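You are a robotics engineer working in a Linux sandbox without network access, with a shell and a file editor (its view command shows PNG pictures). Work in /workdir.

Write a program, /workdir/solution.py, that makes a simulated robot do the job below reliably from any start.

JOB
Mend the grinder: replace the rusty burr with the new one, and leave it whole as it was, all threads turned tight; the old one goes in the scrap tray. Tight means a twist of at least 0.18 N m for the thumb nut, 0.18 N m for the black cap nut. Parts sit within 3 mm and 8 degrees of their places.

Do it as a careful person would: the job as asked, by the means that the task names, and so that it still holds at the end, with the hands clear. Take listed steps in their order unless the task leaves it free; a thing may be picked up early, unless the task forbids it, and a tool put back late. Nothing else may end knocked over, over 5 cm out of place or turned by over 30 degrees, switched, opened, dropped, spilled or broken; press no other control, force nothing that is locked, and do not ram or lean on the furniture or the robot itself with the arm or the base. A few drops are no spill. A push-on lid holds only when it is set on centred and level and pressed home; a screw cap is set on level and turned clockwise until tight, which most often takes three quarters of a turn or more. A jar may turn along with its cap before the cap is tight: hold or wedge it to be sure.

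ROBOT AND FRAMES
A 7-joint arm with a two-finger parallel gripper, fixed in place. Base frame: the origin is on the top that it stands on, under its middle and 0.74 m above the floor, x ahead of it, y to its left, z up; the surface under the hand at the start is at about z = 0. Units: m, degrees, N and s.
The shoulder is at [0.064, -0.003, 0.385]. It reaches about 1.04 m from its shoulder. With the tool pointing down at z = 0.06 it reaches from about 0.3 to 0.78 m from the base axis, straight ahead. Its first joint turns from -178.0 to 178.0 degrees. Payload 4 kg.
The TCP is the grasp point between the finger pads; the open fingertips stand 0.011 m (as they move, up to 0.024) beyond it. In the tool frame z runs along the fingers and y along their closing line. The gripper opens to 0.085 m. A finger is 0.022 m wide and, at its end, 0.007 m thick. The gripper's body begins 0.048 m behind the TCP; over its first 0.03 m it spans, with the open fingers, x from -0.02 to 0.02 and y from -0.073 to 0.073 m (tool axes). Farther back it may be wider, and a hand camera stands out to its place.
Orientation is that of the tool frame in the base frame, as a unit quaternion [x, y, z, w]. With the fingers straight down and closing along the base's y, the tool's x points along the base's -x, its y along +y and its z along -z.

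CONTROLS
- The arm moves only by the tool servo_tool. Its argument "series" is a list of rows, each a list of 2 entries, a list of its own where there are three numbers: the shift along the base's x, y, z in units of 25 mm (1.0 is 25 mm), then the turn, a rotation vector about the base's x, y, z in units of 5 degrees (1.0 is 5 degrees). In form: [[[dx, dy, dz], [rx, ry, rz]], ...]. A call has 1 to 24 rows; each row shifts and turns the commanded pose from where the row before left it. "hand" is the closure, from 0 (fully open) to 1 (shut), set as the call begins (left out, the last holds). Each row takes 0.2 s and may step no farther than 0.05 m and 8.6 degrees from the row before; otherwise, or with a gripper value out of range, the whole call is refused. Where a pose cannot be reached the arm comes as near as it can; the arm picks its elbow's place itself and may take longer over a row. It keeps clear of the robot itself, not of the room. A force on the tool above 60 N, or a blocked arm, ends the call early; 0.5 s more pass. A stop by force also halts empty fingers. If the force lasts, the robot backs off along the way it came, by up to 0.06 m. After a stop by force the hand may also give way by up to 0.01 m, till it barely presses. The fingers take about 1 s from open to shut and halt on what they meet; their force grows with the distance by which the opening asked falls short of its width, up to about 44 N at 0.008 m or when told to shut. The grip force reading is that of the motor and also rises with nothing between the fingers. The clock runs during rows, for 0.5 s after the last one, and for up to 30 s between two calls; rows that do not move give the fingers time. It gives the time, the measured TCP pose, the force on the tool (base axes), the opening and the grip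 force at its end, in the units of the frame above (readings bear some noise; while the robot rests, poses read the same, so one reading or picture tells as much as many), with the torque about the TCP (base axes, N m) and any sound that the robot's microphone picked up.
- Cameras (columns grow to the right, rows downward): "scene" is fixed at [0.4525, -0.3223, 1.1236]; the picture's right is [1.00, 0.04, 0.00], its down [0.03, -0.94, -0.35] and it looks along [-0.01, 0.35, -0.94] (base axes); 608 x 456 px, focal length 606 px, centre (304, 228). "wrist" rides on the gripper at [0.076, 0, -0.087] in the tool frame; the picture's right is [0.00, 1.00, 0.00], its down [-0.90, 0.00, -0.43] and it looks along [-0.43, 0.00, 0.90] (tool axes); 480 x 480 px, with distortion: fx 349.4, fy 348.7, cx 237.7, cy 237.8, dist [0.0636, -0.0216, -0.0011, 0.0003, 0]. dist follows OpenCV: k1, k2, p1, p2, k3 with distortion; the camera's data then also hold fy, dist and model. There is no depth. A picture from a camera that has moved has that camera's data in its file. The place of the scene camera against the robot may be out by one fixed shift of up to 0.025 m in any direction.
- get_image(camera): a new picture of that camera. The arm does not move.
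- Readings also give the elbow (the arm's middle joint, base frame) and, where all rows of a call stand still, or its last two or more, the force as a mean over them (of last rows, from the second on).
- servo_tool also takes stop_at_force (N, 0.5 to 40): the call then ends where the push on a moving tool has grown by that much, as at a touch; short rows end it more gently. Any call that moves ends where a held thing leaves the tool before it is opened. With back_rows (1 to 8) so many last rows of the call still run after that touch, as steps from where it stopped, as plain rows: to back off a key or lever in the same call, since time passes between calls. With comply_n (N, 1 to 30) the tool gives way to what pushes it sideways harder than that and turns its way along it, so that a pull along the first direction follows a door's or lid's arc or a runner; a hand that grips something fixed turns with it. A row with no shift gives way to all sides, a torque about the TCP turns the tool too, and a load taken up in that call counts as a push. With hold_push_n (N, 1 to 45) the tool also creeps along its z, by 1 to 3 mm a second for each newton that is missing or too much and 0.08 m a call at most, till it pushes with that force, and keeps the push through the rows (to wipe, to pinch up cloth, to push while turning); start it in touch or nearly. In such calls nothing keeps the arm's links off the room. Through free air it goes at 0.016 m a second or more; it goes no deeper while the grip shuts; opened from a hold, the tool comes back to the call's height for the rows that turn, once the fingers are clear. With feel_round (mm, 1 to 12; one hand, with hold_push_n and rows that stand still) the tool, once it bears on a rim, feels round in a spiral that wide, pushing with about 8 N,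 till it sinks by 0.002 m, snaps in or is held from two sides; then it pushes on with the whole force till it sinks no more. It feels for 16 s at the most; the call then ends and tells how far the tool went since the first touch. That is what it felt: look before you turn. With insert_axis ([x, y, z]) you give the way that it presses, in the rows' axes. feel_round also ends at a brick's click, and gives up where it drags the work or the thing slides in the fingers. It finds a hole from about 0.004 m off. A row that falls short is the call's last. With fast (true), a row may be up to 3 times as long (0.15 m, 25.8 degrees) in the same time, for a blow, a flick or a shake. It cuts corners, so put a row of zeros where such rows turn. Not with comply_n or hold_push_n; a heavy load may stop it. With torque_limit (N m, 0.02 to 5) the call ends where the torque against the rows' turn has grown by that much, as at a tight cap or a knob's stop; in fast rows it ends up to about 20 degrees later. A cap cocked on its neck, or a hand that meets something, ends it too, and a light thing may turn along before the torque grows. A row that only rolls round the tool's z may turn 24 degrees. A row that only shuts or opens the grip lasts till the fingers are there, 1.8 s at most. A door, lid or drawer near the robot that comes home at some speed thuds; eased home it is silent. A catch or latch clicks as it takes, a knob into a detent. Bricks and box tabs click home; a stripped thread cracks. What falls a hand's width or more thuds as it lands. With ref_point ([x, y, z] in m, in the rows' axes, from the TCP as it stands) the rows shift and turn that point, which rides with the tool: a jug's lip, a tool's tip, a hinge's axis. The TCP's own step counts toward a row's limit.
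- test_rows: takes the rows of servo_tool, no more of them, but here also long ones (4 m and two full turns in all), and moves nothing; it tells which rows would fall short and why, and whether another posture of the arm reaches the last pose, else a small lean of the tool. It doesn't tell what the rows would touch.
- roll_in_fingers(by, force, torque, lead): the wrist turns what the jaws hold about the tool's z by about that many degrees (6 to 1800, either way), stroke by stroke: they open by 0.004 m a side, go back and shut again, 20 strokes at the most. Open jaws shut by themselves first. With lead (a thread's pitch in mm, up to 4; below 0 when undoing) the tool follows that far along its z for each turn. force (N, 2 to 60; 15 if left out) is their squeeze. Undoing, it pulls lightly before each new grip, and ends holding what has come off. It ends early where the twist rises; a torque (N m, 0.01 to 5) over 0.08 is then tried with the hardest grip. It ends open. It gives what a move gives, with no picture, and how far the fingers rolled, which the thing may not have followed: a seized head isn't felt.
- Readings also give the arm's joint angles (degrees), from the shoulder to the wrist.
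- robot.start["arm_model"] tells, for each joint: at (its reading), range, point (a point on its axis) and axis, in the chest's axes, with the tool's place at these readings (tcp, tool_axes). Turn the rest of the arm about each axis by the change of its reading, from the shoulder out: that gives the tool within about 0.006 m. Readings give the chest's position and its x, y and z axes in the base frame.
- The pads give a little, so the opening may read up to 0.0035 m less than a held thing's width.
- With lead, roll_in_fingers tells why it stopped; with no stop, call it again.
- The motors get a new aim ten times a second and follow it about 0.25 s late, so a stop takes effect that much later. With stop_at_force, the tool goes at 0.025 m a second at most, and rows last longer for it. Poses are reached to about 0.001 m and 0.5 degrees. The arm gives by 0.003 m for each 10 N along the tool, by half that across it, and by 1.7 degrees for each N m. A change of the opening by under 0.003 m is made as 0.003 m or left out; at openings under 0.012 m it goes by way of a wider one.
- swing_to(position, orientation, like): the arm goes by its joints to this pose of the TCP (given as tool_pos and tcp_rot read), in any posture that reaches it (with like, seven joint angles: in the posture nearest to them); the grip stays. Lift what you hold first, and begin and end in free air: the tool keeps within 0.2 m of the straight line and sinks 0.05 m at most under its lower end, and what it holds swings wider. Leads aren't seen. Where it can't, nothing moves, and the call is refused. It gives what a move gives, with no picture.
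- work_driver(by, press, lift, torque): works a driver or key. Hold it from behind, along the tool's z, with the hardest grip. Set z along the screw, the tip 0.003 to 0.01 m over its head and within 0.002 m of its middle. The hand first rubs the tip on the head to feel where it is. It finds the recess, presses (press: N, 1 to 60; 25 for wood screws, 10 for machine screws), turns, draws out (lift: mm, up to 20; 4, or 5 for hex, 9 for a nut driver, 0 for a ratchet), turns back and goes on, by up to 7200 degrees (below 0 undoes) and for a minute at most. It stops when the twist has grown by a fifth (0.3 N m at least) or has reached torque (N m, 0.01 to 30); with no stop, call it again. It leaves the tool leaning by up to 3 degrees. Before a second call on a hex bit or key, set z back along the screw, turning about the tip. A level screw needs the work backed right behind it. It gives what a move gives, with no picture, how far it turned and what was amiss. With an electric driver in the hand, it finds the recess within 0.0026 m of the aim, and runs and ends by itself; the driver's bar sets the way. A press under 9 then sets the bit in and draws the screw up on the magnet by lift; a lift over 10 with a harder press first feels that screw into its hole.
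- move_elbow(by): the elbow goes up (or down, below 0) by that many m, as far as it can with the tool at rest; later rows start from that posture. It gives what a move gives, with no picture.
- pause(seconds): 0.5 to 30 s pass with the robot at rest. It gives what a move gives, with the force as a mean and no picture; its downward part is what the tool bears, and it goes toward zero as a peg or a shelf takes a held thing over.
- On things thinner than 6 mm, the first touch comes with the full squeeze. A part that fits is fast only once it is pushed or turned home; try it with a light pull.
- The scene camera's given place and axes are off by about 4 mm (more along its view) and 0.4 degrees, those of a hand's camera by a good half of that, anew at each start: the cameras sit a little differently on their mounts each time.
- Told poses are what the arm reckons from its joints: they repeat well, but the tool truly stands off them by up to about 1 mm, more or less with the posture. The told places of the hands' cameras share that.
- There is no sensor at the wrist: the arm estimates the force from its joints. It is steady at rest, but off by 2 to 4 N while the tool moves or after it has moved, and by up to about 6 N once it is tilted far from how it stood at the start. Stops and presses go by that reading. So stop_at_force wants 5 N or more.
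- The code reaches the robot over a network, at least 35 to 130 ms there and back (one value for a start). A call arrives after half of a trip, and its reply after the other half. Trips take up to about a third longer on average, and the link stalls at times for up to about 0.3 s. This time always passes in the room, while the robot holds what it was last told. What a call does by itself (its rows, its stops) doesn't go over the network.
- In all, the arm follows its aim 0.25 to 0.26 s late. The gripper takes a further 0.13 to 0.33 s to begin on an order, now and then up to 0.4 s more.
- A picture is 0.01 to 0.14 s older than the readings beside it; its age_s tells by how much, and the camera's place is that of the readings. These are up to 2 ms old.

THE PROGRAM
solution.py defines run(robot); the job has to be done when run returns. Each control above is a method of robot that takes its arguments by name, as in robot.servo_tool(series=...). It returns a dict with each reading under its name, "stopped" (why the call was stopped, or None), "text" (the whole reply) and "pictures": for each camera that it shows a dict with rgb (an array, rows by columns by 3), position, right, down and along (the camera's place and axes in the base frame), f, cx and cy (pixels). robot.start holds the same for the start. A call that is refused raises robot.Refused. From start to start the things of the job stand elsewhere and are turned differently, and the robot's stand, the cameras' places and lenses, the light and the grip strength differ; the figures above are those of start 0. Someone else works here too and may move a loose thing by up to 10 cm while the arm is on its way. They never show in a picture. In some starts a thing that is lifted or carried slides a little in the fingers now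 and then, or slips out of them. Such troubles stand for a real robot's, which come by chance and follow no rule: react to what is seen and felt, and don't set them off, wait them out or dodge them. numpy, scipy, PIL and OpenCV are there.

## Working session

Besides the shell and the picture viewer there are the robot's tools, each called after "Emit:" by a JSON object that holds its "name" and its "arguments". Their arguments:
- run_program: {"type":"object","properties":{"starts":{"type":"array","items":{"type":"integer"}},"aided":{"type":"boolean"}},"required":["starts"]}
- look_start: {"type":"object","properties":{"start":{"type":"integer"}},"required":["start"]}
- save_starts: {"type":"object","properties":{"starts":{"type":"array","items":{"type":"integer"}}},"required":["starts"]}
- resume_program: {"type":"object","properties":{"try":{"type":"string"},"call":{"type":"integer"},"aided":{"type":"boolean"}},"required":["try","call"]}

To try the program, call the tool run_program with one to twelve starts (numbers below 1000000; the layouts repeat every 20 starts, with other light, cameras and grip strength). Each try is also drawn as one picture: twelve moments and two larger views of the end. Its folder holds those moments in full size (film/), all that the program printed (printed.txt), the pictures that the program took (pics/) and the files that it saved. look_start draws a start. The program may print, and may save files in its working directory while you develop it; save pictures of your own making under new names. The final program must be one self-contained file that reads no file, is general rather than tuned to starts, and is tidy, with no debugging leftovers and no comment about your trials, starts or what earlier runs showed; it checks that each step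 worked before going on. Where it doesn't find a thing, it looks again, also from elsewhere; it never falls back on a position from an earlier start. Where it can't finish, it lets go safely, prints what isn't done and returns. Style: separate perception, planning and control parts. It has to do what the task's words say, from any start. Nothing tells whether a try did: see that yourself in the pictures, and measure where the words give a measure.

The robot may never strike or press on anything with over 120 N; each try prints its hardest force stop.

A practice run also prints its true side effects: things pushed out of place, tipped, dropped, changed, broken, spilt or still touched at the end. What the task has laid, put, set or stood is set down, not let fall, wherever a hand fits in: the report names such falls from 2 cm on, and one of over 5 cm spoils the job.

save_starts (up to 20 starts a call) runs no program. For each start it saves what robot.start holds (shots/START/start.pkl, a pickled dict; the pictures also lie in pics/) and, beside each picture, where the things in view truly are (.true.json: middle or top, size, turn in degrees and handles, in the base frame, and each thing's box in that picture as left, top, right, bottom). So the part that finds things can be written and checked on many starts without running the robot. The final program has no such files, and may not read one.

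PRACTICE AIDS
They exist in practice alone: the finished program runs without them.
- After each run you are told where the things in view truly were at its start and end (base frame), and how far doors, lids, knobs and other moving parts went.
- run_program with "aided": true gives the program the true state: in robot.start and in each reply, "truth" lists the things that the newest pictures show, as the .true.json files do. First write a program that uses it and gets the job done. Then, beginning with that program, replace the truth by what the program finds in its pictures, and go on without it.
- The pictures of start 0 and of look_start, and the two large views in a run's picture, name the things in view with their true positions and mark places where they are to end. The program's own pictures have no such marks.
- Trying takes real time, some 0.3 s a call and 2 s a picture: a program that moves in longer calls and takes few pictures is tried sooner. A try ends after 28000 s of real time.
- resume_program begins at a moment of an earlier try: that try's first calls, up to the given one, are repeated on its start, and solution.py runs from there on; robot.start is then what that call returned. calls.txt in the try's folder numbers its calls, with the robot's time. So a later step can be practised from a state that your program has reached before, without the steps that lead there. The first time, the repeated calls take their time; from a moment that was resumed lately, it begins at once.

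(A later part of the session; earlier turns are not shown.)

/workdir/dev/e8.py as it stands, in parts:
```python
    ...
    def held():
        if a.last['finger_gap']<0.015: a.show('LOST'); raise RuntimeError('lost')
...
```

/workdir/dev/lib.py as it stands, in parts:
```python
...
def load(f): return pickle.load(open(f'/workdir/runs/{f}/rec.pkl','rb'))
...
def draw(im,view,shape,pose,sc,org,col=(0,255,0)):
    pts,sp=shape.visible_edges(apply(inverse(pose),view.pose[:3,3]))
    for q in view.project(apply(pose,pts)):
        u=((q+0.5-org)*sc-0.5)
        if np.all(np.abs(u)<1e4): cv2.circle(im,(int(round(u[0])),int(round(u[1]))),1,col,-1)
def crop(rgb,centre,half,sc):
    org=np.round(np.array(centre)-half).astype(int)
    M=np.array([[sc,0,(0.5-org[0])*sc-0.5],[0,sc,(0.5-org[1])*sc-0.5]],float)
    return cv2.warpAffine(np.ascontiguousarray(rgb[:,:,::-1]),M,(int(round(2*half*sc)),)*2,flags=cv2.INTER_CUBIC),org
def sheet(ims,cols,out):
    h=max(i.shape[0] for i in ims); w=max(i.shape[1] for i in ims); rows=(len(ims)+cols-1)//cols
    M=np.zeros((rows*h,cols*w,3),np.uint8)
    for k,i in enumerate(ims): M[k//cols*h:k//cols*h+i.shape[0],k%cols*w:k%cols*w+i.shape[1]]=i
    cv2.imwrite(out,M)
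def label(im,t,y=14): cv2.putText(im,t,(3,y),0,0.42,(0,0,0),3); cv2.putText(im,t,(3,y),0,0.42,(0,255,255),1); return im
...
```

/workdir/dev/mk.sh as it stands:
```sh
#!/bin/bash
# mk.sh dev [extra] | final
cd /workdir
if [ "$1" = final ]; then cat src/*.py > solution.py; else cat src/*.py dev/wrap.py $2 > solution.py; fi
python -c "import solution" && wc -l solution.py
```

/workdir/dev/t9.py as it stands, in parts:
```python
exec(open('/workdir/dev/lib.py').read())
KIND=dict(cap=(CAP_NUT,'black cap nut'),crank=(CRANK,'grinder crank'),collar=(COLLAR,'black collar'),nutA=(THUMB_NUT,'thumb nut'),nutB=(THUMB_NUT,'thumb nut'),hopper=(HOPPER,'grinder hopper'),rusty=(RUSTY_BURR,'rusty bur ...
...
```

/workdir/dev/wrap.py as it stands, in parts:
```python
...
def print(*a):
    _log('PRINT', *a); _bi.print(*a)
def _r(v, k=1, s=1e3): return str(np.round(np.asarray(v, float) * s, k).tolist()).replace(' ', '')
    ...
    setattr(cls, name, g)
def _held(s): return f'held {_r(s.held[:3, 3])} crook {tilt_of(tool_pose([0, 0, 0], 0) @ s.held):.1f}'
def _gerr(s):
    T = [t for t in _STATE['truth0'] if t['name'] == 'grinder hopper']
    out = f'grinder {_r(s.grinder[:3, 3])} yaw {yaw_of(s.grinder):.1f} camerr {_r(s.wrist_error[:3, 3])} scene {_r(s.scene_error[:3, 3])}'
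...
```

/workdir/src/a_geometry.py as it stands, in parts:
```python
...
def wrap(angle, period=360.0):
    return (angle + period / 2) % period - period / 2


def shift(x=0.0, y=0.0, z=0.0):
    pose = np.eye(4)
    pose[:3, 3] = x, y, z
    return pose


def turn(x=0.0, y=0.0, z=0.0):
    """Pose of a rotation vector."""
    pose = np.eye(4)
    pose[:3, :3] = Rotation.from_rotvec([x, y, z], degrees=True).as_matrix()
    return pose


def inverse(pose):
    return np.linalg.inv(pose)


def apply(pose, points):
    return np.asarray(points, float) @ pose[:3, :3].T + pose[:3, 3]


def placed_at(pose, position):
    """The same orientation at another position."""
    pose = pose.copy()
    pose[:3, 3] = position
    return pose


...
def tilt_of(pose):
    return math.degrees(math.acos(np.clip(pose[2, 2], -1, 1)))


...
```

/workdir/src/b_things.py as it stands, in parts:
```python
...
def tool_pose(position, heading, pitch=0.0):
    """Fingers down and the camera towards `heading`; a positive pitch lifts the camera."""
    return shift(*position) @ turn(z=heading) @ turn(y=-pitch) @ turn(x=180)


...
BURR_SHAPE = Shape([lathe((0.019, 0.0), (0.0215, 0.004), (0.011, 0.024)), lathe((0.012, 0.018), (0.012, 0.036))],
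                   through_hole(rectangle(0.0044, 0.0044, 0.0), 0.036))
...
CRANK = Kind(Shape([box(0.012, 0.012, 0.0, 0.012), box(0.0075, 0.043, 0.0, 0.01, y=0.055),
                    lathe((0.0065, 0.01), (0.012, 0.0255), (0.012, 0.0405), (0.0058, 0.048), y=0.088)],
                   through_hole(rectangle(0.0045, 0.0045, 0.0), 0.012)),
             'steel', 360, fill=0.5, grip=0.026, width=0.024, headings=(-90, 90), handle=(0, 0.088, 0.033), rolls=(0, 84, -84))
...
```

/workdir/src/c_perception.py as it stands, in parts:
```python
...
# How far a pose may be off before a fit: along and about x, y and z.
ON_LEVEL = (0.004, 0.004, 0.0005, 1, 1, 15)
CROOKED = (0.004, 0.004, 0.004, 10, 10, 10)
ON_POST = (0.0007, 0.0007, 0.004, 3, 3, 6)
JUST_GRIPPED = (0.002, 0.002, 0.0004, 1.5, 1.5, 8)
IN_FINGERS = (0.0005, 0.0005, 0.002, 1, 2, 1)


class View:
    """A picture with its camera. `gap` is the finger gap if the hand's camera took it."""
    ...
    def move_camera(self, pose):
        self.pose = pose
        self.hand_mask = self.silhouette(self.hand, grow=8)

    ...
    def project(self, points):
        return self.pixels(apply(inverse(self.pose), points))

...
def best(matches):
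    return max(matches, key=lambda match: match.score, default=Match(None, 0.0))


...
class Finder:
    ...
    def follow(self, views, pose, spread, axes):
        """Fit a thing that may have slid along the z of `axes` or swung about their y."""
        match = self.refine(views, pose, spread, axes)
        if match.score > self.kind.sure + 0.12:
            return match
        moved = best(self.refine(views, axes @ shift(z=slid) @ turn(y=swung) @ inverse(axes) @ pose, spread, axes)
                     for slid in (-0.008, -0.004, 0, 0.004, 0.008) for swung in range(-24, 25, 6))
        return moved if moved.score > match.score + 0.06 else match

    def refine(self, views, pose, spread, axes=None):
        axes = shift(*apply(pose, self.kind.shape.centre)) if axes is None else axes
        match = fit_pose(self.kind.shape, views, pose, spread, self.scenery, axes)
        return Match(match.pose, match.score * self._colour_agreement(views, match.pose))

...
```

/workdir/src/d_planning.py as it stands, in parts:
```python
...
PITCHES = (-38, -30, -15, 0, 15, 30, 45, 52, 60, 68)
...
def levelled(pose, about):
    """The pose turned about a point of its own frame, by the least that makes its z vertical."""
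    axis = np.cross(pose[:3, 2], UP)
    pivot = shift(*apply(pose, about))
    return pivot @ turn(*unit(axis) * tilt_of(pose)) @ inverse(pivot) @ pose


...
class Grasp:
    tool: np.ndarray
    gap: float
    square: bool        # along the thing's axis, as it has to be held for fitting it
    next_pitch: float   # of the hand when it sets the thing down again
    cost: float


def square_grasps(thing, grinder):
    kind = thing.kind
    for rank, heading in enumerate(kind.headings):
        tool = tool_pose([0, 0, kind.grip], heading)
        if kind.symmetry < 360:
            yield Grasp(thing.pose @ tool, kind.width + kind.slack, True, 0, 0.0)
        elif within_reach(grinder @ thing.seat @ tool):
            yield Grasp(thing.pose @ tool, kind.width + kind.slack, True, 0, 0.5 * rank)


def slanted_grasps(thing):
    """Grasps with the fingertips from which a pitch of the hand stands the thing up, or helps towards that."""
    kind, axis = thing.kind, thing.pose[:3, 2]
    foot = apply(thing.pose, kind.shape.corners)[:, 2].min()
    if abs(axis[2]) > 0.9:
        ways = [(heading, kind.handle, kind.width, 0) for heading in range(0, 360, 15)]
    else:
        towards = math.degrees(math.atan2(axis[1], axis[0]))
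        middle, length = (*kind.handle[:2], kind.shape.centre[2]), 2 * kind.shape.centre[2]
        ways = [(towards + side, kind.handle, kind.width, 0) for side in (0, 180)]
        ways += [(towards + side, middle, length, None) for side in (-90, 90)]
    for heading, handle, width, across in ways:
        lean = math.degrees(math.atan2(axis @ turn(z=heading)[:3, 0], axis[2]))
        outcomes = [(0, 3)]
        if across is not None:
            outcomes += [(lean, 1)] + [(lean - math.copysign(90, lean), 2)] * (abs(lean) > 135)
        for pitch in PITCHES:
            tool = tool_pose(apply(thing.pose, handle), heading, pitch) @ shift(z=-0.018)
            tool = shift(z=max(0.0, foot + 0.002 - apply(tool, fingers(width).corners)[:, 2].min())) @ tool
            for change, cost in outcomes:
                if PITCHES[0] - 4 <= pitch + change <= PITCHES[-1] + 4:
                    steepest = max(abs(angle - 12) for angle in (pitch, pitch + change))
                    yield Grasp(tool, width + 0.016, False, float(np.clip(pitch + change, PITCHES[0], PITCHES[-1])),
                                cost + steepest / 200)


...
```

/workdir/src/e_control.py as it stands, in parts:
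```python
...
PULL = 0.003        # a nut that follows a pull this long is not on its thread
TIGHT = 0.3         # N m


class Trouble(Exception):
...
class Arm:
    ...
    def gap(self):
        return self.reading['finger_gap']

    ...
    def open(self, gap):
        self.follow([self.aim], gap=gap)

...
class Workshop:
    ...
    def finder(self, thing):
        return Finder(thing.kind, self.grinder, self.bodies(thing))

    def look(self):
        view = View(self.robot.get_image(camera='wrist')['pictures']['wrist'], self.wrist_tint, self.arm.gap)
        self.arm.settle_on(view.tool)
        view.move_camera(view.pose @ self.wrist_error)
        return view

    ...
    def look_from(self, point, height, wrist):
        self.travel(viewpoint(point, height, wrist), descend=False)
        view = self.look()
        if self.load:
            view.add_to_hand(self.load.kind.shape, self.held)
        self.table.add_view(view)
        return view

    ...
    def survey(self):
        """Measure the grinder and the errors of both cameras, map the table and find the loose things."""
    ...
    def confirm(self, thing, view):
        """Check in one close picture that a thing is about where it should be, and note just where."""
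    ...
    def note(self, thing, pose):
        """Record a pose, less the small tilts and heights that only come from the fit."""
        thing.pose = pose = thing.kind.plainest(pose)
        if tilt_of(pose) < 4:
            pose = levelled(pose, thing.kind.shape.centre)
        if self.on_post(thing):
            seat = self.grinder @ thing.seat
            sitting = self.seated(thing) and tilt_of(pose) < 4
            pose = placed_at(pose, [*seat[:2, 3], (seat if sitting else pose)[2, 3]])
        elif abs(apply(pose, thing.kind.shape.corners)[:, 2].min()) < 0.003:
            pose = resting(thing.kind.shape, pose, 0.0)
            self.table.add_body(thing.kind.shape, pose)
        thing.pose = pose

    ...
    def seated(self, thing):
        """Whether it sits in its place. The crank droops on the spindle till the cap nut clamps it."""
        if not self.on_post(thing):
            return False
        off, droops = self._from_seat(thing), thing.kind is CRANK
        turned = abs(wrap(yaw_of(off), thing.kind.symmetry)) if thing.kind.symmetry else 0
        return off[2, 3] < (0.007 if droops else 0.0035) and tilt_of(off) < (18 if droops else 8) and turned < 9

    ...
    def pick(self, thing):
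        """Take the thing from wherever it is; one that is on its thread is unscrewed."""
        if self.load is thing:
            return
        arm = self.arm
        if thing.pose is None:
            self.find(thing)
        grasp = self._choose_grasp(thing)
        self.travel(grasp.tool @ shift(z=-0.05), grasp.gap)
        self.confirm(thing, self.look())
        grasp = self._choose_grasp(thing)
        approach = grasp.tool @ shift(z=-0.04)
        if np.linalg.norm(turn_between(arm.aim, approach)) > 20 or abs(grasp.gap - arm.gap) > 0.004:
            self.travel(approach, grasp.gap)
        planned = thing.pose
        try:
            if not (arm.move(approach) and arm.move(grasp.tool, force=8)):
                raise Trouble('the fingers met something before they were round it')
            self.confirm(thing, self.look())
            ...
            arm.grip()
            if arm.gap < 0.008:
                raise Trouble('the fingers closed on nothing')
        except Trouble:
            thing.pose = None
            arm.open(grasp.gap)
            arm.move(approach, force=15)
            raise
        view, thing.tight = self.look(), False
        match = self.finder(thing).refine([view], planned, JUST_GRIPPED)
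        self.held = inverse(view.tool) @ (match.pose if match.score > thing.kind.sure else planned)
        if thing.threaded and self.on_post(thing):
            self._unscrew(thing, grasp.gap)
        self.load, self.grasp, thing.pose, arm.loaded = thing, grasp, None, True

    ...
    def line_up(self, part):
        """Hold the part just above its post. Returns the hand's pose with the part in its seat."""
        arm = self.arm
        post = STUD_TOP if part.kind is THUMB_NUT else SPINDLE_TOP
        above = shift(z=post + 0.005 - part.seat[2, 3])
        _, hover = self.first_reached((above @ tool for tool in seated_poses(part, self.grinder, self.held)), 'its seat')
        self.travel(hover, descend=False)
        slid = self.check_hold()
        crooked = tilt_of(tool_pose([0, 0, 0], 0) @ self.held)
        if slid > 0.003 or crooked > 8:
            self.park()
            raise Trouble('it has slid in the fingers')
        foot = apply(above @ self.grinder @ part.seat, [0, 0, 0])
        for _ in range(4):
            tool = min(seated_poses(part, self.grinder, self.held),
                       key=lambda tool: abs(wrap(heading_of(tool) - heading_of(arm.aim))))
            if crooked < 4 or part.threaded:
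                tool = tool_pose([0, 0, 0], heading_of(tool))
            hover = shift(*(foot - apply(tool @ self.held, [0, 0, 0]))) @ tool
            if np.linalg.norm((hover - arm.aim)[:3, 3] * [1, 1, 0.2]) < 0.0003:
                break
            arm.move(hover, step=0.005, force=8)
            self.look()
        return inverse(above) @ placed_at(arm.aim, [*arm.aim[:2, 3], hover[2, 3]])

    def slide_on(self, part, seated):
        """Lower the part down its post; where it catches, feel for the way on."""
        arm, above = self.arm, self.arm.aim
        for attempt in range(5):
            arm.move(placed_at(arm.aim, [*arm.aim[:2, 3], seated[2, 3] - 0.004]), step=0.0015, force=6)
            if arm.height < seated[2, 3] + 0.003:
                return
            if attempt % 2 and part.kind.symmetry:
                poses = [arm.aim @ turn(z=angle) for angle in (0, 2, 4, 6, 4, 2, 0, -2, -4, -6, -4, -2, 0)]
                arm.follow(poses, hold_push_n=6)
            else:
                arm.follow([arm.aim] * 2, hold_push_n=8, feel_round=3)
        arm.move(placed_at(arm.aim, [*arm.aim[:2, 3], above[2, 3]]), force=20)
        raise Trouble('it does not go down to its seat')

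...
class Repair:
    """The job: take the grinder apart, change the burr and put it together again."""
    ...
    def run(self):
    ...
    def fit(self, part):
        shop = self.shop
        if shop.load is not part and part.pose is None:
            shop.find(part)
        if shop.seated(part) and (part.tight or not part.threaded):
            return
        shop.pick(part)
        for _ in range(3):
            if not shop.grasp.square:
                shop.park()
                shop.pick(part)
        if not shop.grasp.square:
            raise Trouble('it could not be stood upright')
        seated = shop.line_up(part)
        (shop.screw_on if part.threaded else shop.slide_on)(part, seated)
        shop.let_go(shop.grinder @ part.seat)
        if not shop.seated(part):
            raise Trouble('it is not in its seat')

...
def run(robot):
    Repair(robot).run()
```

```bash
cd /workdir; n=$(grep -n "FIT new burr" runs/012_start0/log.txt | head -1 | cut -d: -f1); sed -n "$n,+48p" runs/012_start0/log.txt | cut -c1-190 | grep -v "\. pic"; grep -h "ERR" runs/012_start0/log.txt | head -60 | cut -c1-150 | grep -v "burr"
```

```text
 224  536.3 FIT new burr
 224  536.3   PICK new burr
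 226  539.2     . servo 9 d[-17.9,-134.9,-59.6] r[-0.0,0.0,1.0] {'hand': 0.53} -> p[731.8,13.6,100.1] h13 F[0.2,1.3,2.2] Tz0.15 g40.0 J-12,7  
 227  539.2     ~ track new burr 0.57 at [731.0,13.0,18.0] yaw -1 tilt 2.9 ERR [-0.9,-0.2,0.1] dyaw -0.1 truetilt 0 (0.0s)
 229  540.7     . servo 2 d[-0.5,-0.3,-10.1] r[-0.0,-0.0,0.0]  -> p[730.8,13.8,89.7] h14 F[1.0,0.0,2.0] Tz0.08 g40.0 J-12,7  
 230  543.1     . servo 3 d[0.0,0.0,-40.0] r[0.0,0.0,0.0] {'stop_at_force': 8} -> p[731.1,13.6,49.8] h14 F[1.7,1.6,2.2] Tz-0.01 g40.0 J-12,7  
 231  543.1     ~ track new burr 0.51 at [731.0,13.0,18.0] yaw -1 tilt 1.1 ERR [-0.5,0.2,0.2] dyaw 0.0 truetilt 0 (0.0s)
 232  545.1     . servo 1 d[0.0,0.0,0.0] r[0.0,0.0,0.0] {'hand': 1.0} -> p[731.2,13.6,50.1] h14 F[2.0,1.4,2.3] Tz-0.05 g24.8 J-12,7  
 233  545.1     ~ refine new burr 0.53 at [731.0,13.0,18.0] yaw -0 tilt 1.4 ERR [-0.7,-0.6,0.1] dyaw 0.5 truetilt 0 (0.0s)
 233  545.1     = held [0.1,-0.1,50.1] crook 1.6 square True
 233  545.1   LINE_UP new burr
 235  548.0     . servo 4 d[0.0,0.0,40.3] r[0.0,0.0,0.0] {'stop_at_force': 20} -> p[731.0,13.1,90.8] h14 F[0.1,0.3,-0.4] Tz0.11 g24.8 J-12,7  
 236  552.6     . servo 20 d[-282.2,145.4,140.2] r[1.0,-1.0,1.0]  -> p[448.6,158.7,230.2] h14 F[0.7,-0.2,-1.0] Tz0.0 g24.8 J-16,-16  
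 236  552.6     CHECK_HOLD
 237  552.6       ~ follow new burr 0.66 at [450.0,160.0,199.0] yaw -0 tilt 0.6 ERR [-0.1,0.6,0.5] dyaw 0.8 truetilt 1 (0.0s)
 237  552.6       = held [0.6,-0.4,49.8] crook 1.2 slid 0.5
 238  554.1     . servo 3 d[0.8,0.4,-9.9] r[-1.0,1.0,0.0] {'stop_at_force': 8} -> p[449.5,159.2,220.8] h15 F[1.3,-0.6,-0.9] Tz-0.01 g24.8 J-15,-17  
 239  554.1   SLIDE_ON new burr
 240  559.7     . servo 24 d[0.0,0.0,-35.6] r[0.0,0.0,0.0] {'stop_at_force': 6} -> p[449.9,159.3,184.9] h15 F[1.6,-1.0,-1.2] Tz0.12 g24.8 J-14,-18  
 241  565.1     . servo 24 d[0.0,0.0,-35.6] r[0.0,0.0,0.0] {'stop_at_force': 6} -> p[449.6,159.1,148.8] h15 F[-0.2,0.1,-0.6] Tz0.13 g24.8 J-12,-20  
 242  570.2     . servo 24 d[0.0,0.0,-34.1] r[0.0,0.0,0.0] {'stop_at_force': 6} -> p[449.3,159.7,120.6] h15 F[-0.8,0.2,0.6] Tz-0.08 g24.8 J-10,-21 STOP stopped in row 22: the force on the to
 242  570.2   LET_GO
 243  571.5     . servo 1 d[0.0,0.0,0.0] r[0.0,0.0,0.0] {'hand': 0.53} -> p[449.6,159.9,120.5] h15 F[-0.8,0.5,2.4] Tz-0.08 g40.0 J-10,-21  
 244  573.3     . servo 6 d[-0.2,0.0,50.0] r[0.0,0.0,0.0]  -> p[449.3,159.2,170.2] h15 F[0.2,0.4,2.9] Tz-0.02 g40.0 J-13,-19  
 245  573.3     ~ follow new burr 0.66 at [451.0,160.0,92.0] yaw -1 tilt 3.7 ERR [-0.2,-0.3,3.9] dyaw -0.8 truetilt 0 (0.0s)
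 245  573.3 PRINT Trouble while trying to fit the new burr: it is not in its seat.
 245  573.3 RECOVER
 246  574.7   . servo 1 d[0.0,0.0,0.0] r[0.0,0.0,0.0] {'hand': 0.47} -> p[449.2,159.2,170.1] h15 F[0.3,0.3,2.9] Tz-0.02 g44.9 J-13,-19  
 247  577.3   . pause 0 d[0.0,0.0,0.0] r[0.0,0.0,0.0] {'seconds': 2} -> p[449.2,159.2,170.1] h15 F[0.1,0.2,2.9] Tz-0.02 g44.9 J-13,-19  
 247  577.3 FIT new burr
 247  577.3   PICK new burr
 249  578.8     . servo 3 d[0.0,0.0,33.2] r[0.0,0.0,0.0]  -> p[449.4,159.9,203.9] h15 F[1.5,-0.5,0.7] Tz0.11 g44.9 J-14,-18  
 250  580.2     . servo 3 d[0.6,0.5,-0.1] r[0.0,0.0,-1.0] {'hand': 0.53} -> p[450.3,160.0,202.9] h14 F[1.0,0.0,0.8] Tz0.04 g40.0 J-14,-18  
 251  582.2     . servo 3 d[0.0,0.0,-29.4] r[0.0,0.0,0.0] {'stop_at_force': 10} -> p[449.9,160.0,173.5] h14 F[0.7,0.0,0.4] Tz-0.02 g40.0 J-13,-19  
 252  582.2     ~ follow new burr 0.66 at [451.0,160.0,92.0] yaw -1 tilt 3.8 ERR [0.1,-0.3,4.1] dyaw -0.6 truetilt 0 (0.0s)
 254  583.7     . servo 2 d[-0.1,0.1,-9.6] r[0.0,-0.0,0.0]  -> p[450.1,160.2,164.6] h14 F[0.2,0.9,0.8] Tz0.28 g40.0 J-12,-19  
 255  586.1     . servo 4 d[0.0,0.0,-40.0] r[0.0,0.0,0.0] {'stop_at_force': 8} -> p[449.5,160.2,124.7] h14 F[-0.4,-1.0,1.5] Tz0.16 g40.0 J-10,-21  
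 256  586.1     ~ follow new burr 0.59 at [451.0,160.0,92.0] yaw 1 tilt 4.1 ERR [0.0,-0.3,3.5] dyaw 0.9 truetilt 0 (0.0s)
 257  587.7     . servo 1 d[0.0,0.0,0.0] r[0.0,0.0,0.0] {'hand': 1.0} -> p[450.4,160.2,124.6] h14 F[-0.7,-1.2,0.9] Tz0.09 g24.8 J-10,-21  
 258  587.7     ~ refine new burr 0.62 at [451.0,160.0,92.0] yaw 1 tilt 3.8 ERR [0.4,-0.0,4.0] dyaw 1.0 truetilt 0 (0.0s)
  19   39.0       ~ identify bmill scrap 0.62 at [800.0,159.0,14.0] yaw 0 tilt 0.3 ERR [-0.4,-0.7,-0.7] dyaw 0.1 truetilt None (0.6s)
  23   47.7   = grinder [449.7,159.3,-0.4] yaw 0.1 camerr [-3.0,0.9,-3.3] scene [-7.0,-3.5,-0.4] ERR [-0.3,-0.7] 0.1
  26   56.8     ~ follow black cap nut 0.64 at [450.0,159.0,167.0] yaw 1 tilt 2.9 ERR [-0.1,-0.6,-0.0] dyaw 0.0 truetilt 0 (0.0s)
  30   60.8     ~ follow black cap nut 0.63 at [450.0,160.0,167.0] yaw 2 tilt 2.5 ERR [-0.1,-0.2,0.2] dyaw 0.0 truetilt 0 (0.0s)
  32   62.4     ~ refine black cap nut 0.60 at [449.0,160.0,167.0] yaw -2 tilt 0.5 ERR [-0.7,-0.4,-0.3] dyaw 0.0 truetilt 0 (0.0s)
  55  168.5         ~ follow black cap nut 0.59 at [441.0,39.0,51.0] yaw -102 tilt 2.4 ERR [-0.1,0.3,-1.4] dyaw 0.0 truetilt 1 (0.0s)
  61  178.2         ~ track black cap nut 0.63 at [441.0,38.0,11.0] yaw -100 tilt 0.3 ERR [0.3,-0.4,0.0] dyaw 0.0 truetilt 0 (0.0s)
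  64  181.1     ~ follow grinder crank 0.69 at [450.0,203.0,169.0] yaw 0 tilt 0.4 ERR [-0.4,-0.8,0.6] dyaw 0.2 truetilt 0 (0.0s)
  68  185.0     ~ follow grinder crank 0.71 at [450.0,203.0,168.0] yaw 0 tilt 0.4 ERR [-0.2,-0.6,0.1] dyaw 0.1 truetilt 0 (0.0s)
  70  186.7     ~ refine grinder crank 0.64 at [450.0,204.0,168.0] yaw 1 tilt 0.5 ERR [0.2,-0.1,0.6] dyaw 0.6 truetilt 1 (0.0s)
  75  193.2         ~ follow grinder crank 0.65 at [550.0,272.0,64.0] yaw 89 tilt 0.1 ERR [-0.3,-0.6,0.4] dyaw 0.4 truetilt 2 (0.0s)
  81  202.9         ~ track grinder crank 0.63 at [549.0,274.0,24.0] yaw 90 tilt 0.9 ERR [-1.1,-0.1,0.1] dyaw 0.6 truetilt 0 (0.0s)
  85  207.9     ~ follow black collar 0.61 at [450.0,159.0,137.0] yaw -1 tilt 0.1 ERR [-0.2,-0.6,-0.2] dyaw 0.0 truetilt 0 (0.0s)
  89  212.2     ~ follow black collar 0.62 at [450.0,160.0,138.0] yaw -2 tilt 0.2 ERR [-0.3,-0.4,0.5] dyaw 0.0 truetilt 0 (0.0s)
  91  213.8     ~ refine black collar 0.53 at [449.0,159.0,137.0] yaw -3 tilt 0.2 ERR [-0.6,-0.6,-0.3] dyaw 0.0 truetilt 0 (0.0s)
  96  220.0         ~ follow black collar 0.68 at [513.0,38.0,47.0] yaw 48 tilt 0.3 ERR [-0.8,-0.5,-0.1] dyaw 0.0 truetilt 0 (0.0s)
 102  229.7         ~ track black collar 0.68 at [513.0,39.0,7.0] yaw 47 tilt 0.4 ERR [-0.9,-0.7,0.0] dyaw 0.0 truetilt 0 (0.0s)
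 106  234.9     ~ follow thumb nut 0.70 at [365.0,160.0,87.0] yaw 1 tilt 0.9 ERR [-0.3,-0.5,0.3] dyaw 0.0 truetilt 0 (0.0s)
 110  238.8     ~ follow thumb nut 0.63 at [365.0,160.0,87.0] yaw 1 tilt 0.6 ERR [-0.3,-0.4,0.3] dyaw 0.0 truetilt 0 (0.0s)
 112  240.4     ~ refine thumb nut 0.59 at [364.0,159.0,87.0] yaw 4 tilt 0.6 ERR [-0.7,-0.5,-0.3] dyaw 0.0 truetilt 0 (0.0s)
 134  333.3         ~ follow thumb nut 0.70 at [442.0,274.0,51.0] yaw 38 tilt 0.3 ERR [-0.5,-0.4,-0.1] dyaw 0.0 truetilt 0 (0.0s)
 140  342.9         ~ track thumb nut 0.55 at [441.0,273.0,11.0] yaw 44 tilt 0.2 ERR [-0.0,-0.3,0.0] dyaw 0.0 truetilt 0 (0.0s)
 143  346.0     ~ follow thumb nut 0.71 at [535.0,160.0,87.0] yaw 1 tilt 0.1 ERR [-0.3,-0.3,0.5] dyaw 0.0 truetilt 0 (0.0s)
 147  349.9     ~ follow thumb nut 0.70 at [535.0,160.0,88.0] yaw 2 tilt 0.5 ERR [-0.3,-0.2,0.5] dyaw 0.0 truetilt 0 (0.0s)
 149  351.5     ~ refine thumb nut 0.62 at [534.0,160.0,87.0] yaw 4 tilt 0.6 ERR [-0.6,-0.3,-0.3] dyaw 0.0 truetilt 0 (0.0s)
 179  468.3       ~ identify thumb nut 0.75 at [590.0,164.0,11.0] yaw -1 tilt 0.2 ERR [-0.4,-0.3,0.0] dyaw 0.0 truetilt 0 (0.6s)
 183  474.1     ~ follow grinder hopper 0.66 at [450.0,159.0,100.0] yaw 0 tilt 0.2 ERR [-0.1,-0.5,-0.4] dyaw 0.1 truetilt 0 (0.0s)
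 187  477.9     ~ follow grinder hopper 0.54 at [450.0,159.0,99.0] yaw 0 tilt 0.2 ERR [0.1,-0.7,-0.5] dyaw 0.1 truetilt 0 (0.0s)
 189  479.6     ~ refine grinder hopper 0.54 at [450.0,160.0,100.0] yaw 0 tilt 0.2 ERR [0.2,-0.2,-0.3] dyaw 0.1 truetilt 0 (0.0s)
 194  489.3         ~ follow grinder hopper 0.57 at [621.0,21.0,70.0] yaw 47 tilt 0.2 ERR [-0.2,-0.1,-0.2] dyaw 0.3 truetilt 0 (0.0s)
 200  499.2         ~ track grinder hopper 0.63 at [621.0,21.0,30.0] yaw 48 tilt 0.3 ERR [0.3,0.0,-0.1] dyaw -0.3 truetilt 0 (0.0s)
 213  521.8   ~ track bmill scrap 0.57 at [802.0,160.0,15.0] yaw 0 tilt 0.6 ERR [2.1,-0.3,-0.1] dyaw 0.0 truetilt None (0.0s)
 224  536.3   ~ track bmill scrap 0.58 at [800.0,160.0,15.0] yaw 0 tilt 0.7 ERR [-0.1,-0.4,-0.1] dyaw 0.1 truetilt None (0.0s)
```

```bash
cd /workdir; cat > dev/rp.py <<'E'
exec(open('/workdir/dev/lib.py').read())
def calls(run):
    rec=pickle.load(open(f'/workdir/runs/{run}/calls.pkl','rb'))
    return rec
def pic(rec,i):
    r=rec[i][2]; p=dict(next(iter(r['pictures'].values()))) if i else dict(r['pictures']['wrist']); p['rgb']=cv2.imdecode(p['rgb'],1); return p
def gap_at(rec,i):
    while not isinstance(rec[i][2],dict) or 'finger_gap' not in rec[i][2]: i-=1
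    return rec[i][2]['finger_gap']
class Done(BaseException): pass
class Replay:
    """Feeds recorded replies to the program; stops before call number `until`+1."""
    class Refused(Exception): pass
    def __init__(s,rec,until): s.rec,s.i,s.until=rec,0,until; s.start=s.un(rec[0][2])
    @staticmethod
    def un(r):
        r=dict(r); r['pictures']={k:dict(p,rgb=cv2.imdecode(p['rgb'],1)) for k,p in r['pictures'].items()}; return r
    def __getattr__(s,name):
        def call(**k):
            if s.i>=s.until: raise Done
            s.i+=1; n,_,r=s.rec[s.i]
            if n!=name: print('DIVERGED at',s.i,n,name); raise Done
            if isinstance(r,str): raise s.Refused(r)
            return s.un(r)
        return call
def replay(rec,until):
    job=Repair(Replay(rec,until))
    try: job.run()
    except Done: pass
    return job
def view_at(shop,rec,i):
    v=View(pic(rec,i),shop.wrist_tint,gap_at(rec,i)); v.move_camera(v.pose@shop.wrist_error); return v
def surveyed(run):
    rec=calls(run); job=Repair(Replay(rec,10**6)); job.shop.survey(); return rec,job.shop
E
cat > dev/t12.py <<'E'
exec(open('/workdir/dev/rp.py').read())
rec,shop=surveyed('012_start9'); ims=[]
for i in (203,207,209,226,232,237,251,258,262,268):
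    v=view_at(shop,rec,i); name='rusty burr' if i<220 else 'new burr'
    t=[t for t in rec[i][2]['truth'] if t['name']==name][0]
    pose=shift(*t['centre'])@turn(z=t['yaw'])@shift(z=-0.018)
    c=v.project(apply(pose,[[0,0,0.018]]))[0]
    im,org=crop(pic(rec,i)['rgb'],c,75,2.5); raw=im.copy(); draw(im,v,BURR_SHAPE,pose,2.5,org); ims+=[label(im,str(i))]
sheet(ims,4,'v/b.png')
E
python dev/t12.py
```

```text
(no output)
```

View /workdir/v/b.png

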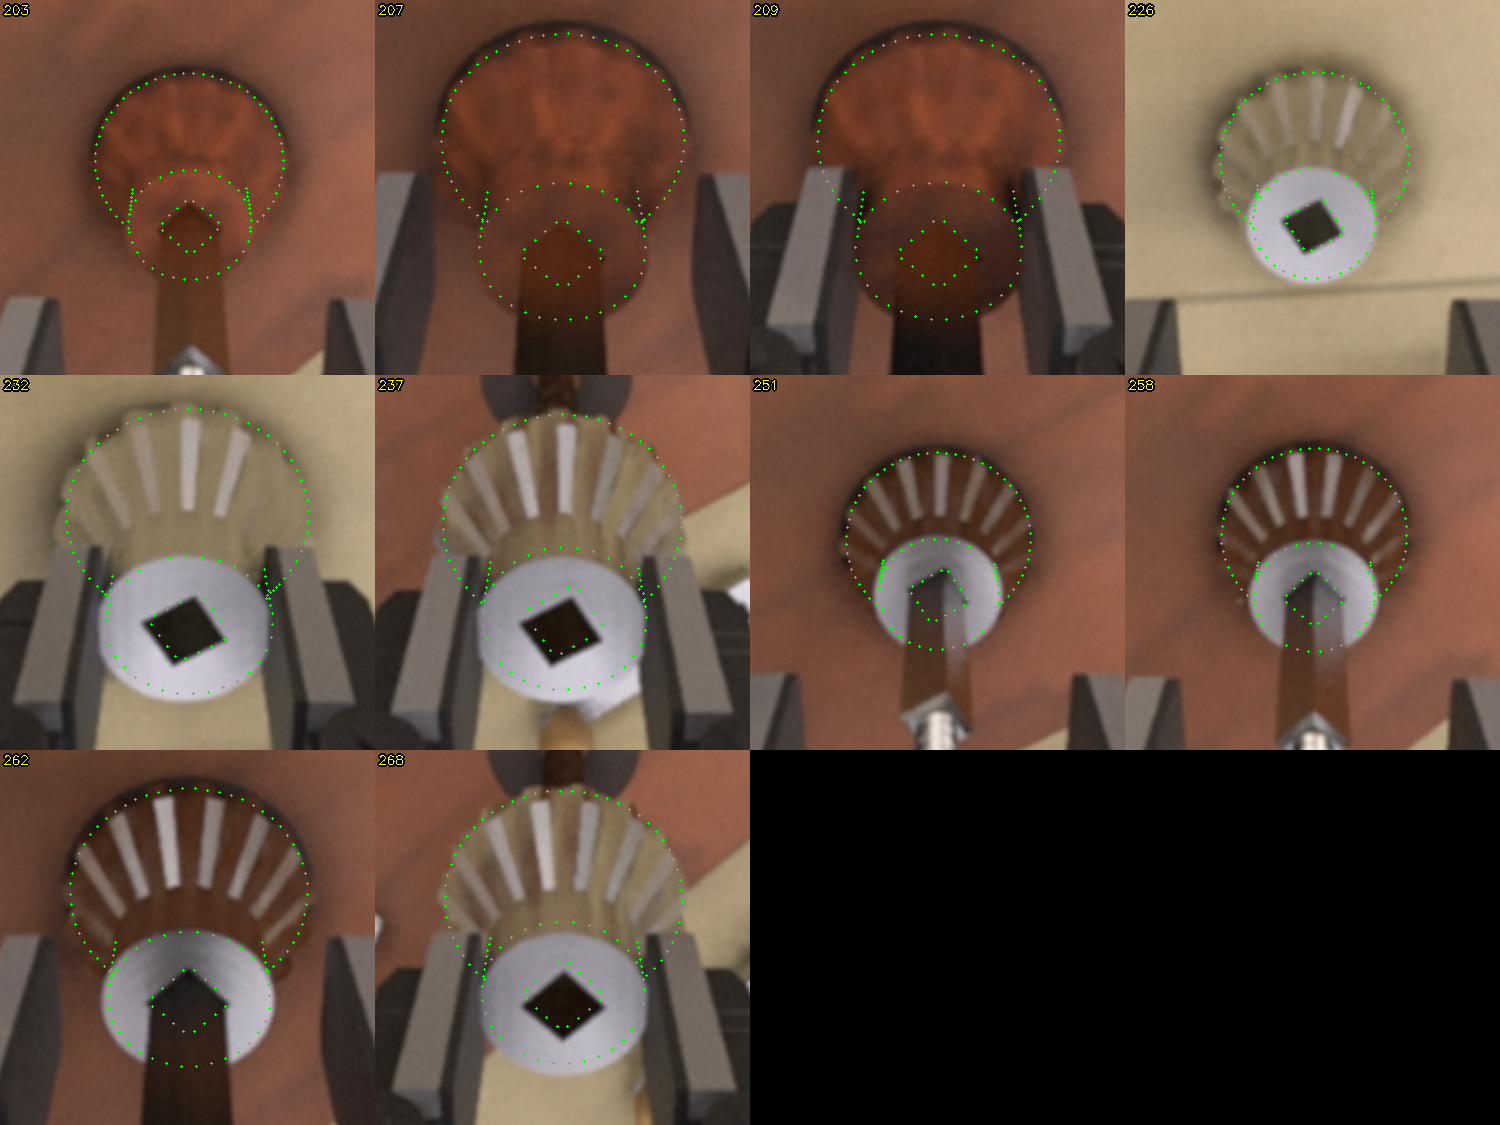

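```bash
cd /workdir; python - <<'E'
p='src/c_perception.py'; s=open(p).read()
s=s.replace("""ON_LEVEL = (0.004, 0.004, 0.0005, 1, 1, 15)
CROOKED = (0.004, 0.004, 0.004, 10, 10, 10)
ON_POST = (0.0007, 0.0007, 0.004, 3, 3, 6)
JUST_GRIPPED = (0.002, 0.002, 0.0004, 1.5, 1.5, 8)
IN_FINGERS = (0.0005, 0.0005, 0.002, 1, 2, 1)
""","""ON_LEVEL = (0.004, 0.004, 0.0001, 0.1, 0.1, 15)
CROOKED = (0.004, 0.004, 0.004, 10, 10, 10)
ON_POST = (0.0002, 0.0002, 0.004, 0.1, 0.1, 6)
IN_FINGERS = (0.00005, 0.00005, 0.002, 0.1, 0.1, 0.1)
SHIFTED = (0.0007, 0.0005, 0.003, 2, 3, 3)
""")
s=s.replace("""        moved = best(self.refine(views, axes @ shift(z=slid) @ turn(y=swung) @ inverse(axes) @ pose, spread, axes)
""","""        moved = best(self.refine(views, axes @ shift(z=slid) @ turn(y=swung) @ inverse(axes) @ pose, SHIFTED, axes)
""")
open(p,'w').write(s)
p='src/e_control.py'; s=open(p).read()
s=s.replace("""        view, thing.tight = self.look(), False
        match = self.finder(thing).refine([view], planned, JUST_GRIPPED)
        self.held = inverse(view.tool) @ (match.pose if match.score > thing.kind.sure else planned)
""","""        held = inverse(view.tool) @ thing.pose
        self.held, thing.tight = shift(y=-apply(held, grasp.handle)[1]) @ held, False
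""")
s=s.replace("""            self.confirm(thing, self.look())
            if np.linalg.norm((thing.pose - planned)""","""            view = self.look()
            self.confirm(thing, view)
            if np.linalg.norm((thing.pose - planned)""")
s=s.replace("""            sitting = self.seated(thing) and tilt_of(pose) < 4
            pose = placed_at(pose, [*seat[:2, 3], (seat if sitting else pose)[2, 3]])
""","""            if self.seated(thing) and (tilt_of(pose) < 4 or thing.kind is not CRANK):
                pose = placed_at(levelled(pose, [0, 0, 0]), seat[:3, 3])
            pose = placed_at(pose, [*seat[:2, 3], pose[2, 3]])
""")
s=s.replace("off[2, 3] < (0.007 if droops else 0.0035) and","off[2, 3] < (0.004 if thing.threaded else SEAT_PLAY) and")
s=s.replace("TIGHT = 0.3         # N m\n","TIGHT = 0.3         # N m\nSEAT_PLAY = 0.007   # a part that catches on its post stands higher over its seat than this\n")
s=s.replace("""seated[2, 3] - 0.004]), step=0.0015, force=6)
            if arm.height < seated[2, 3] + 0.003:""","""seated[2, 3] - SEAT_PLAY]), step=0.002, force=6)
            if arm.height < seated[2, 3] + SEAT_PLAY:""")
s=s.replace("""        for _ in range(4):
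            tool = min(seated_poses""","""        for _ in range(3):
            tool = min(seated_poses""")
s=s.replace("* [1, 1, 0.2]) < 0.0003:","* [1, 1, 0.2]) < 0.0005:")
open(p,'w').write(s)
p='src/d_planning.py'; s=open(p).read()
s=s.replace("""    tool: np.ndarray
    gap: float
""","""    tool: np.ndarray
    handle: tuple       # the point of the thing that the fingers centre
    gap: float
""")
s=s.replace("Grasp(thing.pose @ tool, kind.width","Grasp(thing.pose @ tool, (0, 0, 0), kind.width")
s=s.replace("""                    yield Grasp(tool, width + 0.016, False, float(np.clip(pitch + change, PITCHES[0], PITCHES[-1])),
                                cost + steepest / 200)""","""                    next_pitch = float(np.clip(pitch + change, PITCHES[0], PITCHES[-1]))
                    yield Grasp(tool, handle, width + 0.016, False, next_pitch, cost + steepest / 200)""")
open(p,'w').write(s)
p='dev/wrap.py'; s=open(p).read()
s=s.replace("""def _held(s): return f'held {_r(s.held[:3, 3])} crook {tilt_of(tool_pose([0, 0, 0], 0) @ s.held):.1f}'""",
"""def _held(s):
    out = f'held {_r(s.held[:3, 3])} crook {tilt_of(tool_pose([0, 0, 0], 0) @ s.held):.1f}'
    return out""")
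open(p,'w').write(s)
E
cat > dev/rl.py <<'E'
# replay a run through the present code, with the log: rl.py run [until]
import sys,os,io,contextlib
exec(open('/workdir/dev/rp.py').read()); exec(open('/workdir/dev/wrap.py').read())
os.makedirs('/tmp/rl',exist_ok=True); os.chdir('/tmp/rl')
try: run(Replay(calls(sys.argv[1]),int(sys.argv[2]) if len(sys.argv)>2 else 10**6))
except Done: pass
E
for r in 012_start9 012_start0; do python dev/rl.py $r; grep "~ [tfr]\|held" /tmp/rl/log.txt | cut -c1-150 | sed 's/at \[[^]]*\]//; s/  */ /g' | tail -32; done
```

```text
DIVERGED at 33 get_image servo_tool
 27 59.3 ~ follow black cap nut 0.48 yaw -180 tilt 0.0 ERR [-0.4,-0.4,-0.2] dyaw 0.0 truetilt 0 (0.0s)
 31 63.2 ~ follow black cap nut 0.62 yaw 180 tilt 0.0 ERR [-0.4,-0.3,-0.7] dyaw 0.0 truetilt 0 (0.0s)
DIVERGED at 32 get_image servo_tool
 26 56.8 ~ follow black cap nut 0.58 yaw -0 tilt 0.0 ERR [-0.2,-0.7,-0.4] dyaw 0.0 truetilt 0 (0.0s)
 30 60.8 ~ follow black cap nut 0.63 yaw 2 tilt 0.0 ERR [-0.3,-0.5,-0.6] dyaw 0.0 truetilt 0 (0.0s)
```

```bash
cd /workdir; python - <<'E'
p='dev/rp.py'; s=open(p).read()
s=s.replace("""            s.i+=1; n,_,r=s.rec[s.i]
""","""            s.i+=1
            while s.i<len(s.rec) and s.rec[s.i][0]!=name and s.rec[s.i][0] in('get_image','test_rows'): s.i+=1
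            if s.i>=len(s.rec): raise Done
            n,_,r=s.rec[s.i]; globals().get('_STATE',{})['n']=s.i
""")
open(p,'w').write(s)
E
for r in 012_start9 012_start0; do python dev/rl.py $r; grep "~ [tfr]\|held" /tmp/rl/log.txt | cut -c1-150 | sed 's/at \[[^]]*\]//; s/  */ /g; s/ (0.0s)//' | tail -22; done; dev/mk.sh dev
```

```text
CRASH  line 63, in g
  File "/workdir/src/e_control.py", line 570, in take_off
    shop.park()
    ~~~~~~~~~^^
  File "<string>", line 63, in g
  File "/workdir/src/e_control.py", line 381, in park
    places = parking_places(self.terrain(), self.overlook(), self.load.kind.shape, self.held, self.grasp,
                                            ~~~~~~~~~~~~~^^
  File "/workdir/src/e_control.py", line 145, in overlook
    view = View(self.robot.get_image(camera='scene')['pictures']['scene'], self.scene_tint)
                ~~~~~~~~~~~~~~~~~~~~~~~~~~~~~~~~~~~~~~~~~~~~~~~~^^^^^^^^^
KeyError: 'scene'

 27 59.3 ~ follow black cap nut 0.48 yaw -180 tilt 0.0 ERR [-0.4,-0.4,-0.2] dyaw 0.0 truetilt 0
 31 63.2 ~ follow black cap nut 0.62 yaw 180 tilt 0.0 ERR [-0.4,-0.3,-0.7] dyaw 0.0 truetilt 0
 50 165.2 = held [-0.2,0.0,27.8] crook 0.1 square True
 55 171.5 ~ follow black cap nut 0.63 yaw 180 tilt 0.6 ERR [-0.2,-0.5,-0.1] dyaw 0.0 truetilt 1
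 55 171.5 = held [-0.2,-0.0,27.2] crook 0.1 slid 0.6
 61 181.2 ~ track black cap nut 0.60 yaw -179 tilt 0.0 ERR [-0.4,-0.0,0.0] dyaw 0.0 truetilt 0
 65 185.1 ~ follow grinder crank 0.57 yaw 180 tilt 0.0 ERR [-0.6,-0.5,0.7] dyaw -0.1 truetilt 0
 69 189.0 ~ follow grinder crank 0.63 yaw 180 tilt 0.0 ERR [-0.8,-0.5,0.5] dyaw -0.1 truetilt 0
 70 190.9 = held [-0.2,0.0,25.8] crook 0.2 square True
 places = parking_places(self.terrain(), self.overlook(), self.load.kind.shape, self.held, self.grasp,
CRASH  line 63, in g
  File "/workdir/src/e_control.py", line 570, in take_off
    shop.park()
    ~~~~~~~~~^^
  File "<string>", line 63, in g
  File "/workdir/src/e_control.py", line 381, in park
    places = parking_places(self.terrain(), self.overlook(), self.load.kind.shape, self.held, self.grasp,
                                            ~~~~~~~~~~~~~^^
  File "/workdir/src/e_control.py", line 145, in overlook
    view = View(self.robot.get_image(camera='scene')['pictures']['scene'], self.scene_tint)
                ~~~~~~~~~~~~~~~~~~~~~~~~~~~~~~~~~~~~~~~~~~~~~~~~^^^^^^^^^
KeyError: 'scene'

 26 56.8 ~ follow black cap nut 0.58 yaw -0 tilt 0.0 ERR [-0.2,-0.7,-0.4] dyaw 0.0 truetilt 0
 30 60.8 ~ follow black cap nut 0.63 yaw 2 tilt 0.0 ERR [-0.3,-0.5,-0.6] dyaw 0.0 truetilt 0
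 49 159.0 = held [0.0,0.0,28.0] crook 0.4 square True
 55 168.5 ~ follow black cap nut 0.52 yaw -98 tilt 0.1 ERR [-0.5,0.2,-1.5] dyaw 0.0 truetilt 1
 55 168.5 = held [0.0,-0.1,28.6] crook 0.4 slid 0.6
 61 178.2 ~ track black cap nut 0.61 yaw -92 tilt 0.0 ERR [0.4,-0.3,0.0] dyaw 0.0 truetilt 0
 64 181.1 ~ follow grinder crank 0.69 yaw 0 tilt 0.0 ERR [-0.4,-0.7,0.6] dyaw 0.2 truetilt 0
 68 185.0 ~ follow grinder crank 0.71 yaw 0 tilt 0.0 ERR [-0.2,-0.7,0.4] dyaw 0.1 truetilt 0
 69 186.7 = held [-0.5,0.0,25.9] crook 0.3 square True
 places = parking_places(self.terrain(), self.overlook(), self.load.kind.shape, self.held, self.grasp,
1672 solution.py
```

```bash
cd /workdir; python - <<'E'
p='dev/rp.py'; s=open(p).read()
s=s.replace("s.rec[s.i][0]!=name and","(s.rec[s.i][0]!=name or s.rec[s.i][1].get('camera')!=k.get('camera')) and")
open(p,'w').write(s)
E
for r in 012_start9 012_start0; do python dev/rl.py $r; grep "~ [tfr]\|held" /tmp/rl/log.txt | cut -c1-150 | sed 's/at \[[^]]*\]//; s/  */ /g; s/ (0.0s)//' | tail -14; done; dev/mk.sh dev
```

```text
DIVERGED at 252 servo_tool test_rows
 203 522.4 ~ follow rusty burr 0.39 yaw -180 tilt 0.0 ERR [-0.3,-0.4,0.2] dyaw 0.4 truetilt 0 (0.8s)
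 207 526.3 ~ follow rusty burr 0.36 yaw 179 tilt 0.0 ERR [-0.3,-0.4,-0.2] dyaw -0.8 truetilt 0 (0.8s)
 208 528.8 = held [-0.1,0.0,50.2] crook 0.2 square True
 212 539.8 ~ track bmill scrap 0.50 yaw 180 tilt 0.2 ERR [0.0,-0.3,-0.0] dyaw -0.2 truetilt None (0.1s)
 215 541.8 ~ follow rusty burr 0.60 yaw -153 tilt 1.1 ERR [-0.7,-0.3,-0.6] dyaw -0.7 truetilt 1
 215 541.8 = held [-0.1,0.0,50.4] crook 0.2 slid 0.2
 221 551.4 ~ track rusty burr 0.65 yaw -152 tilt 0.1 ERR [-0.7,-0.0,0.0] dyaw -0.1 truetilt 0
 223 553.1 ~ track bmill scrap 0.53 yaw 180 tilt 0.2 ERR [0.0,-0.2,-0.0] dyaw -0.2 truetilt None (0.1s)
 226 556.3 ~ track new burr 0.44 yaw 27 tilt 0.0 ERR [-0.5,-0.3,0.0] dyaw -0.3 truetilt 0
 230 560.2 ~ track new burr 0.50 yaw 27 tilt 0.0 ERR [-1.0,-0.1,0.0] dyaw 0.2 truetilt 0
 231 561.9 = held [0.6,0.0,50.1] crook 0.2 square True
 237 571.4 ~ follow new burr 0.47 yaw 0 tilt 3.4 ERR [-0.4,-0.1,0.5] dyaw 0.0 truetilt 3
 237 571.4 = held [0.6,-0.1,52.1] crook 0.3 slid 2.0
 251 594.1 ~ follow new burr 0.57 yaw -178 tilt 0.1 ERR [-0.3,-0.2,-2.2] dyaw 1.1 truetilt 0
Trouble while trying to take off the right thumb nut: it slipped out of the fingers.
Trouble while trying to put the rusty burr in the scrap tray: it is not where it was expected.
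DIVERGED at 226 servo_tool pause
 170 454.1 . servo 22 d[86.6,5.0,-61.7] r[0.0,0.0,-152.0] -> p[598.1,164.4,100.1] h57 F[0.9,0.3,2.7] Tz0.04 g0.0 J-27,19 STOP stopped in row 1
 183 474.1 ~ follow grinder hopper 0.66 yaw 0 tilt 0.1 ERR [-0.2,-0.5,-0.6] dyaw 0.1 truetilt 0
 187 477.9 ~ follow grinder hopper 0.54 yaw 0 tilt 0.1 ERR [-0.1,-0.7,-0.9] dyaw 0.1 truetilt 0
 188 479.6 = held [-0.4,0.0,70.2] crook 0.1 square True
 194 489.3 ~ follow grinder hopper 0.56 yaw 47 tilt 0.2 ERR [-0.4,-0.4,-1.1] dyaw 0.3 truetilt 0
 194 489.3 = held [-0.5,-0.3,71.3] crook 0.2 slid 1.2
 200 499.2 ~ track grinder hopper 0.63 yaw 48 tilt 0.1 ERR [0.4,0.1,-0.0] dyaw -0.3 truetilt 0
 204 506.3 ~ follow rusty burr 0.44 yaw -1 tilt 0.0 ERR [-0.3,-0.6,-0.5] dyaw -0.6 truetilt 0
 208 510.2 ~ follow rusty burr 0.42 yaw 1 tilt 0.0 ERR [-0.3,-0.5,-0.3] dyaw 1.2 truetilt 0
 209 512.1 = held [0.1,0.0,49.7] crook 0.1 square True
 213 521.8 ~ track bmill scrap 0.58 yaw -180 tilt 0.0 ERR [2.1,-0.3,-0.0] dyaw 0.1 truetilt None
 216 524.0 ~ follow rusty burr 0.60 yaw -16 tilt 1.1 ERR [0.2,-0.6,-0.6] dyaw 1.1 truetilt 1
 216 524.0 = held [0.1,-0.1,50.0] crook 0.1 slid 0.3
 222 534.6 ~ track rusty burr 0.06 yaw 7 tilt 10.0 ERR [24.4,7.3,3.0] dyaw 24.9 truetilt 0
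1672 solution.py
```

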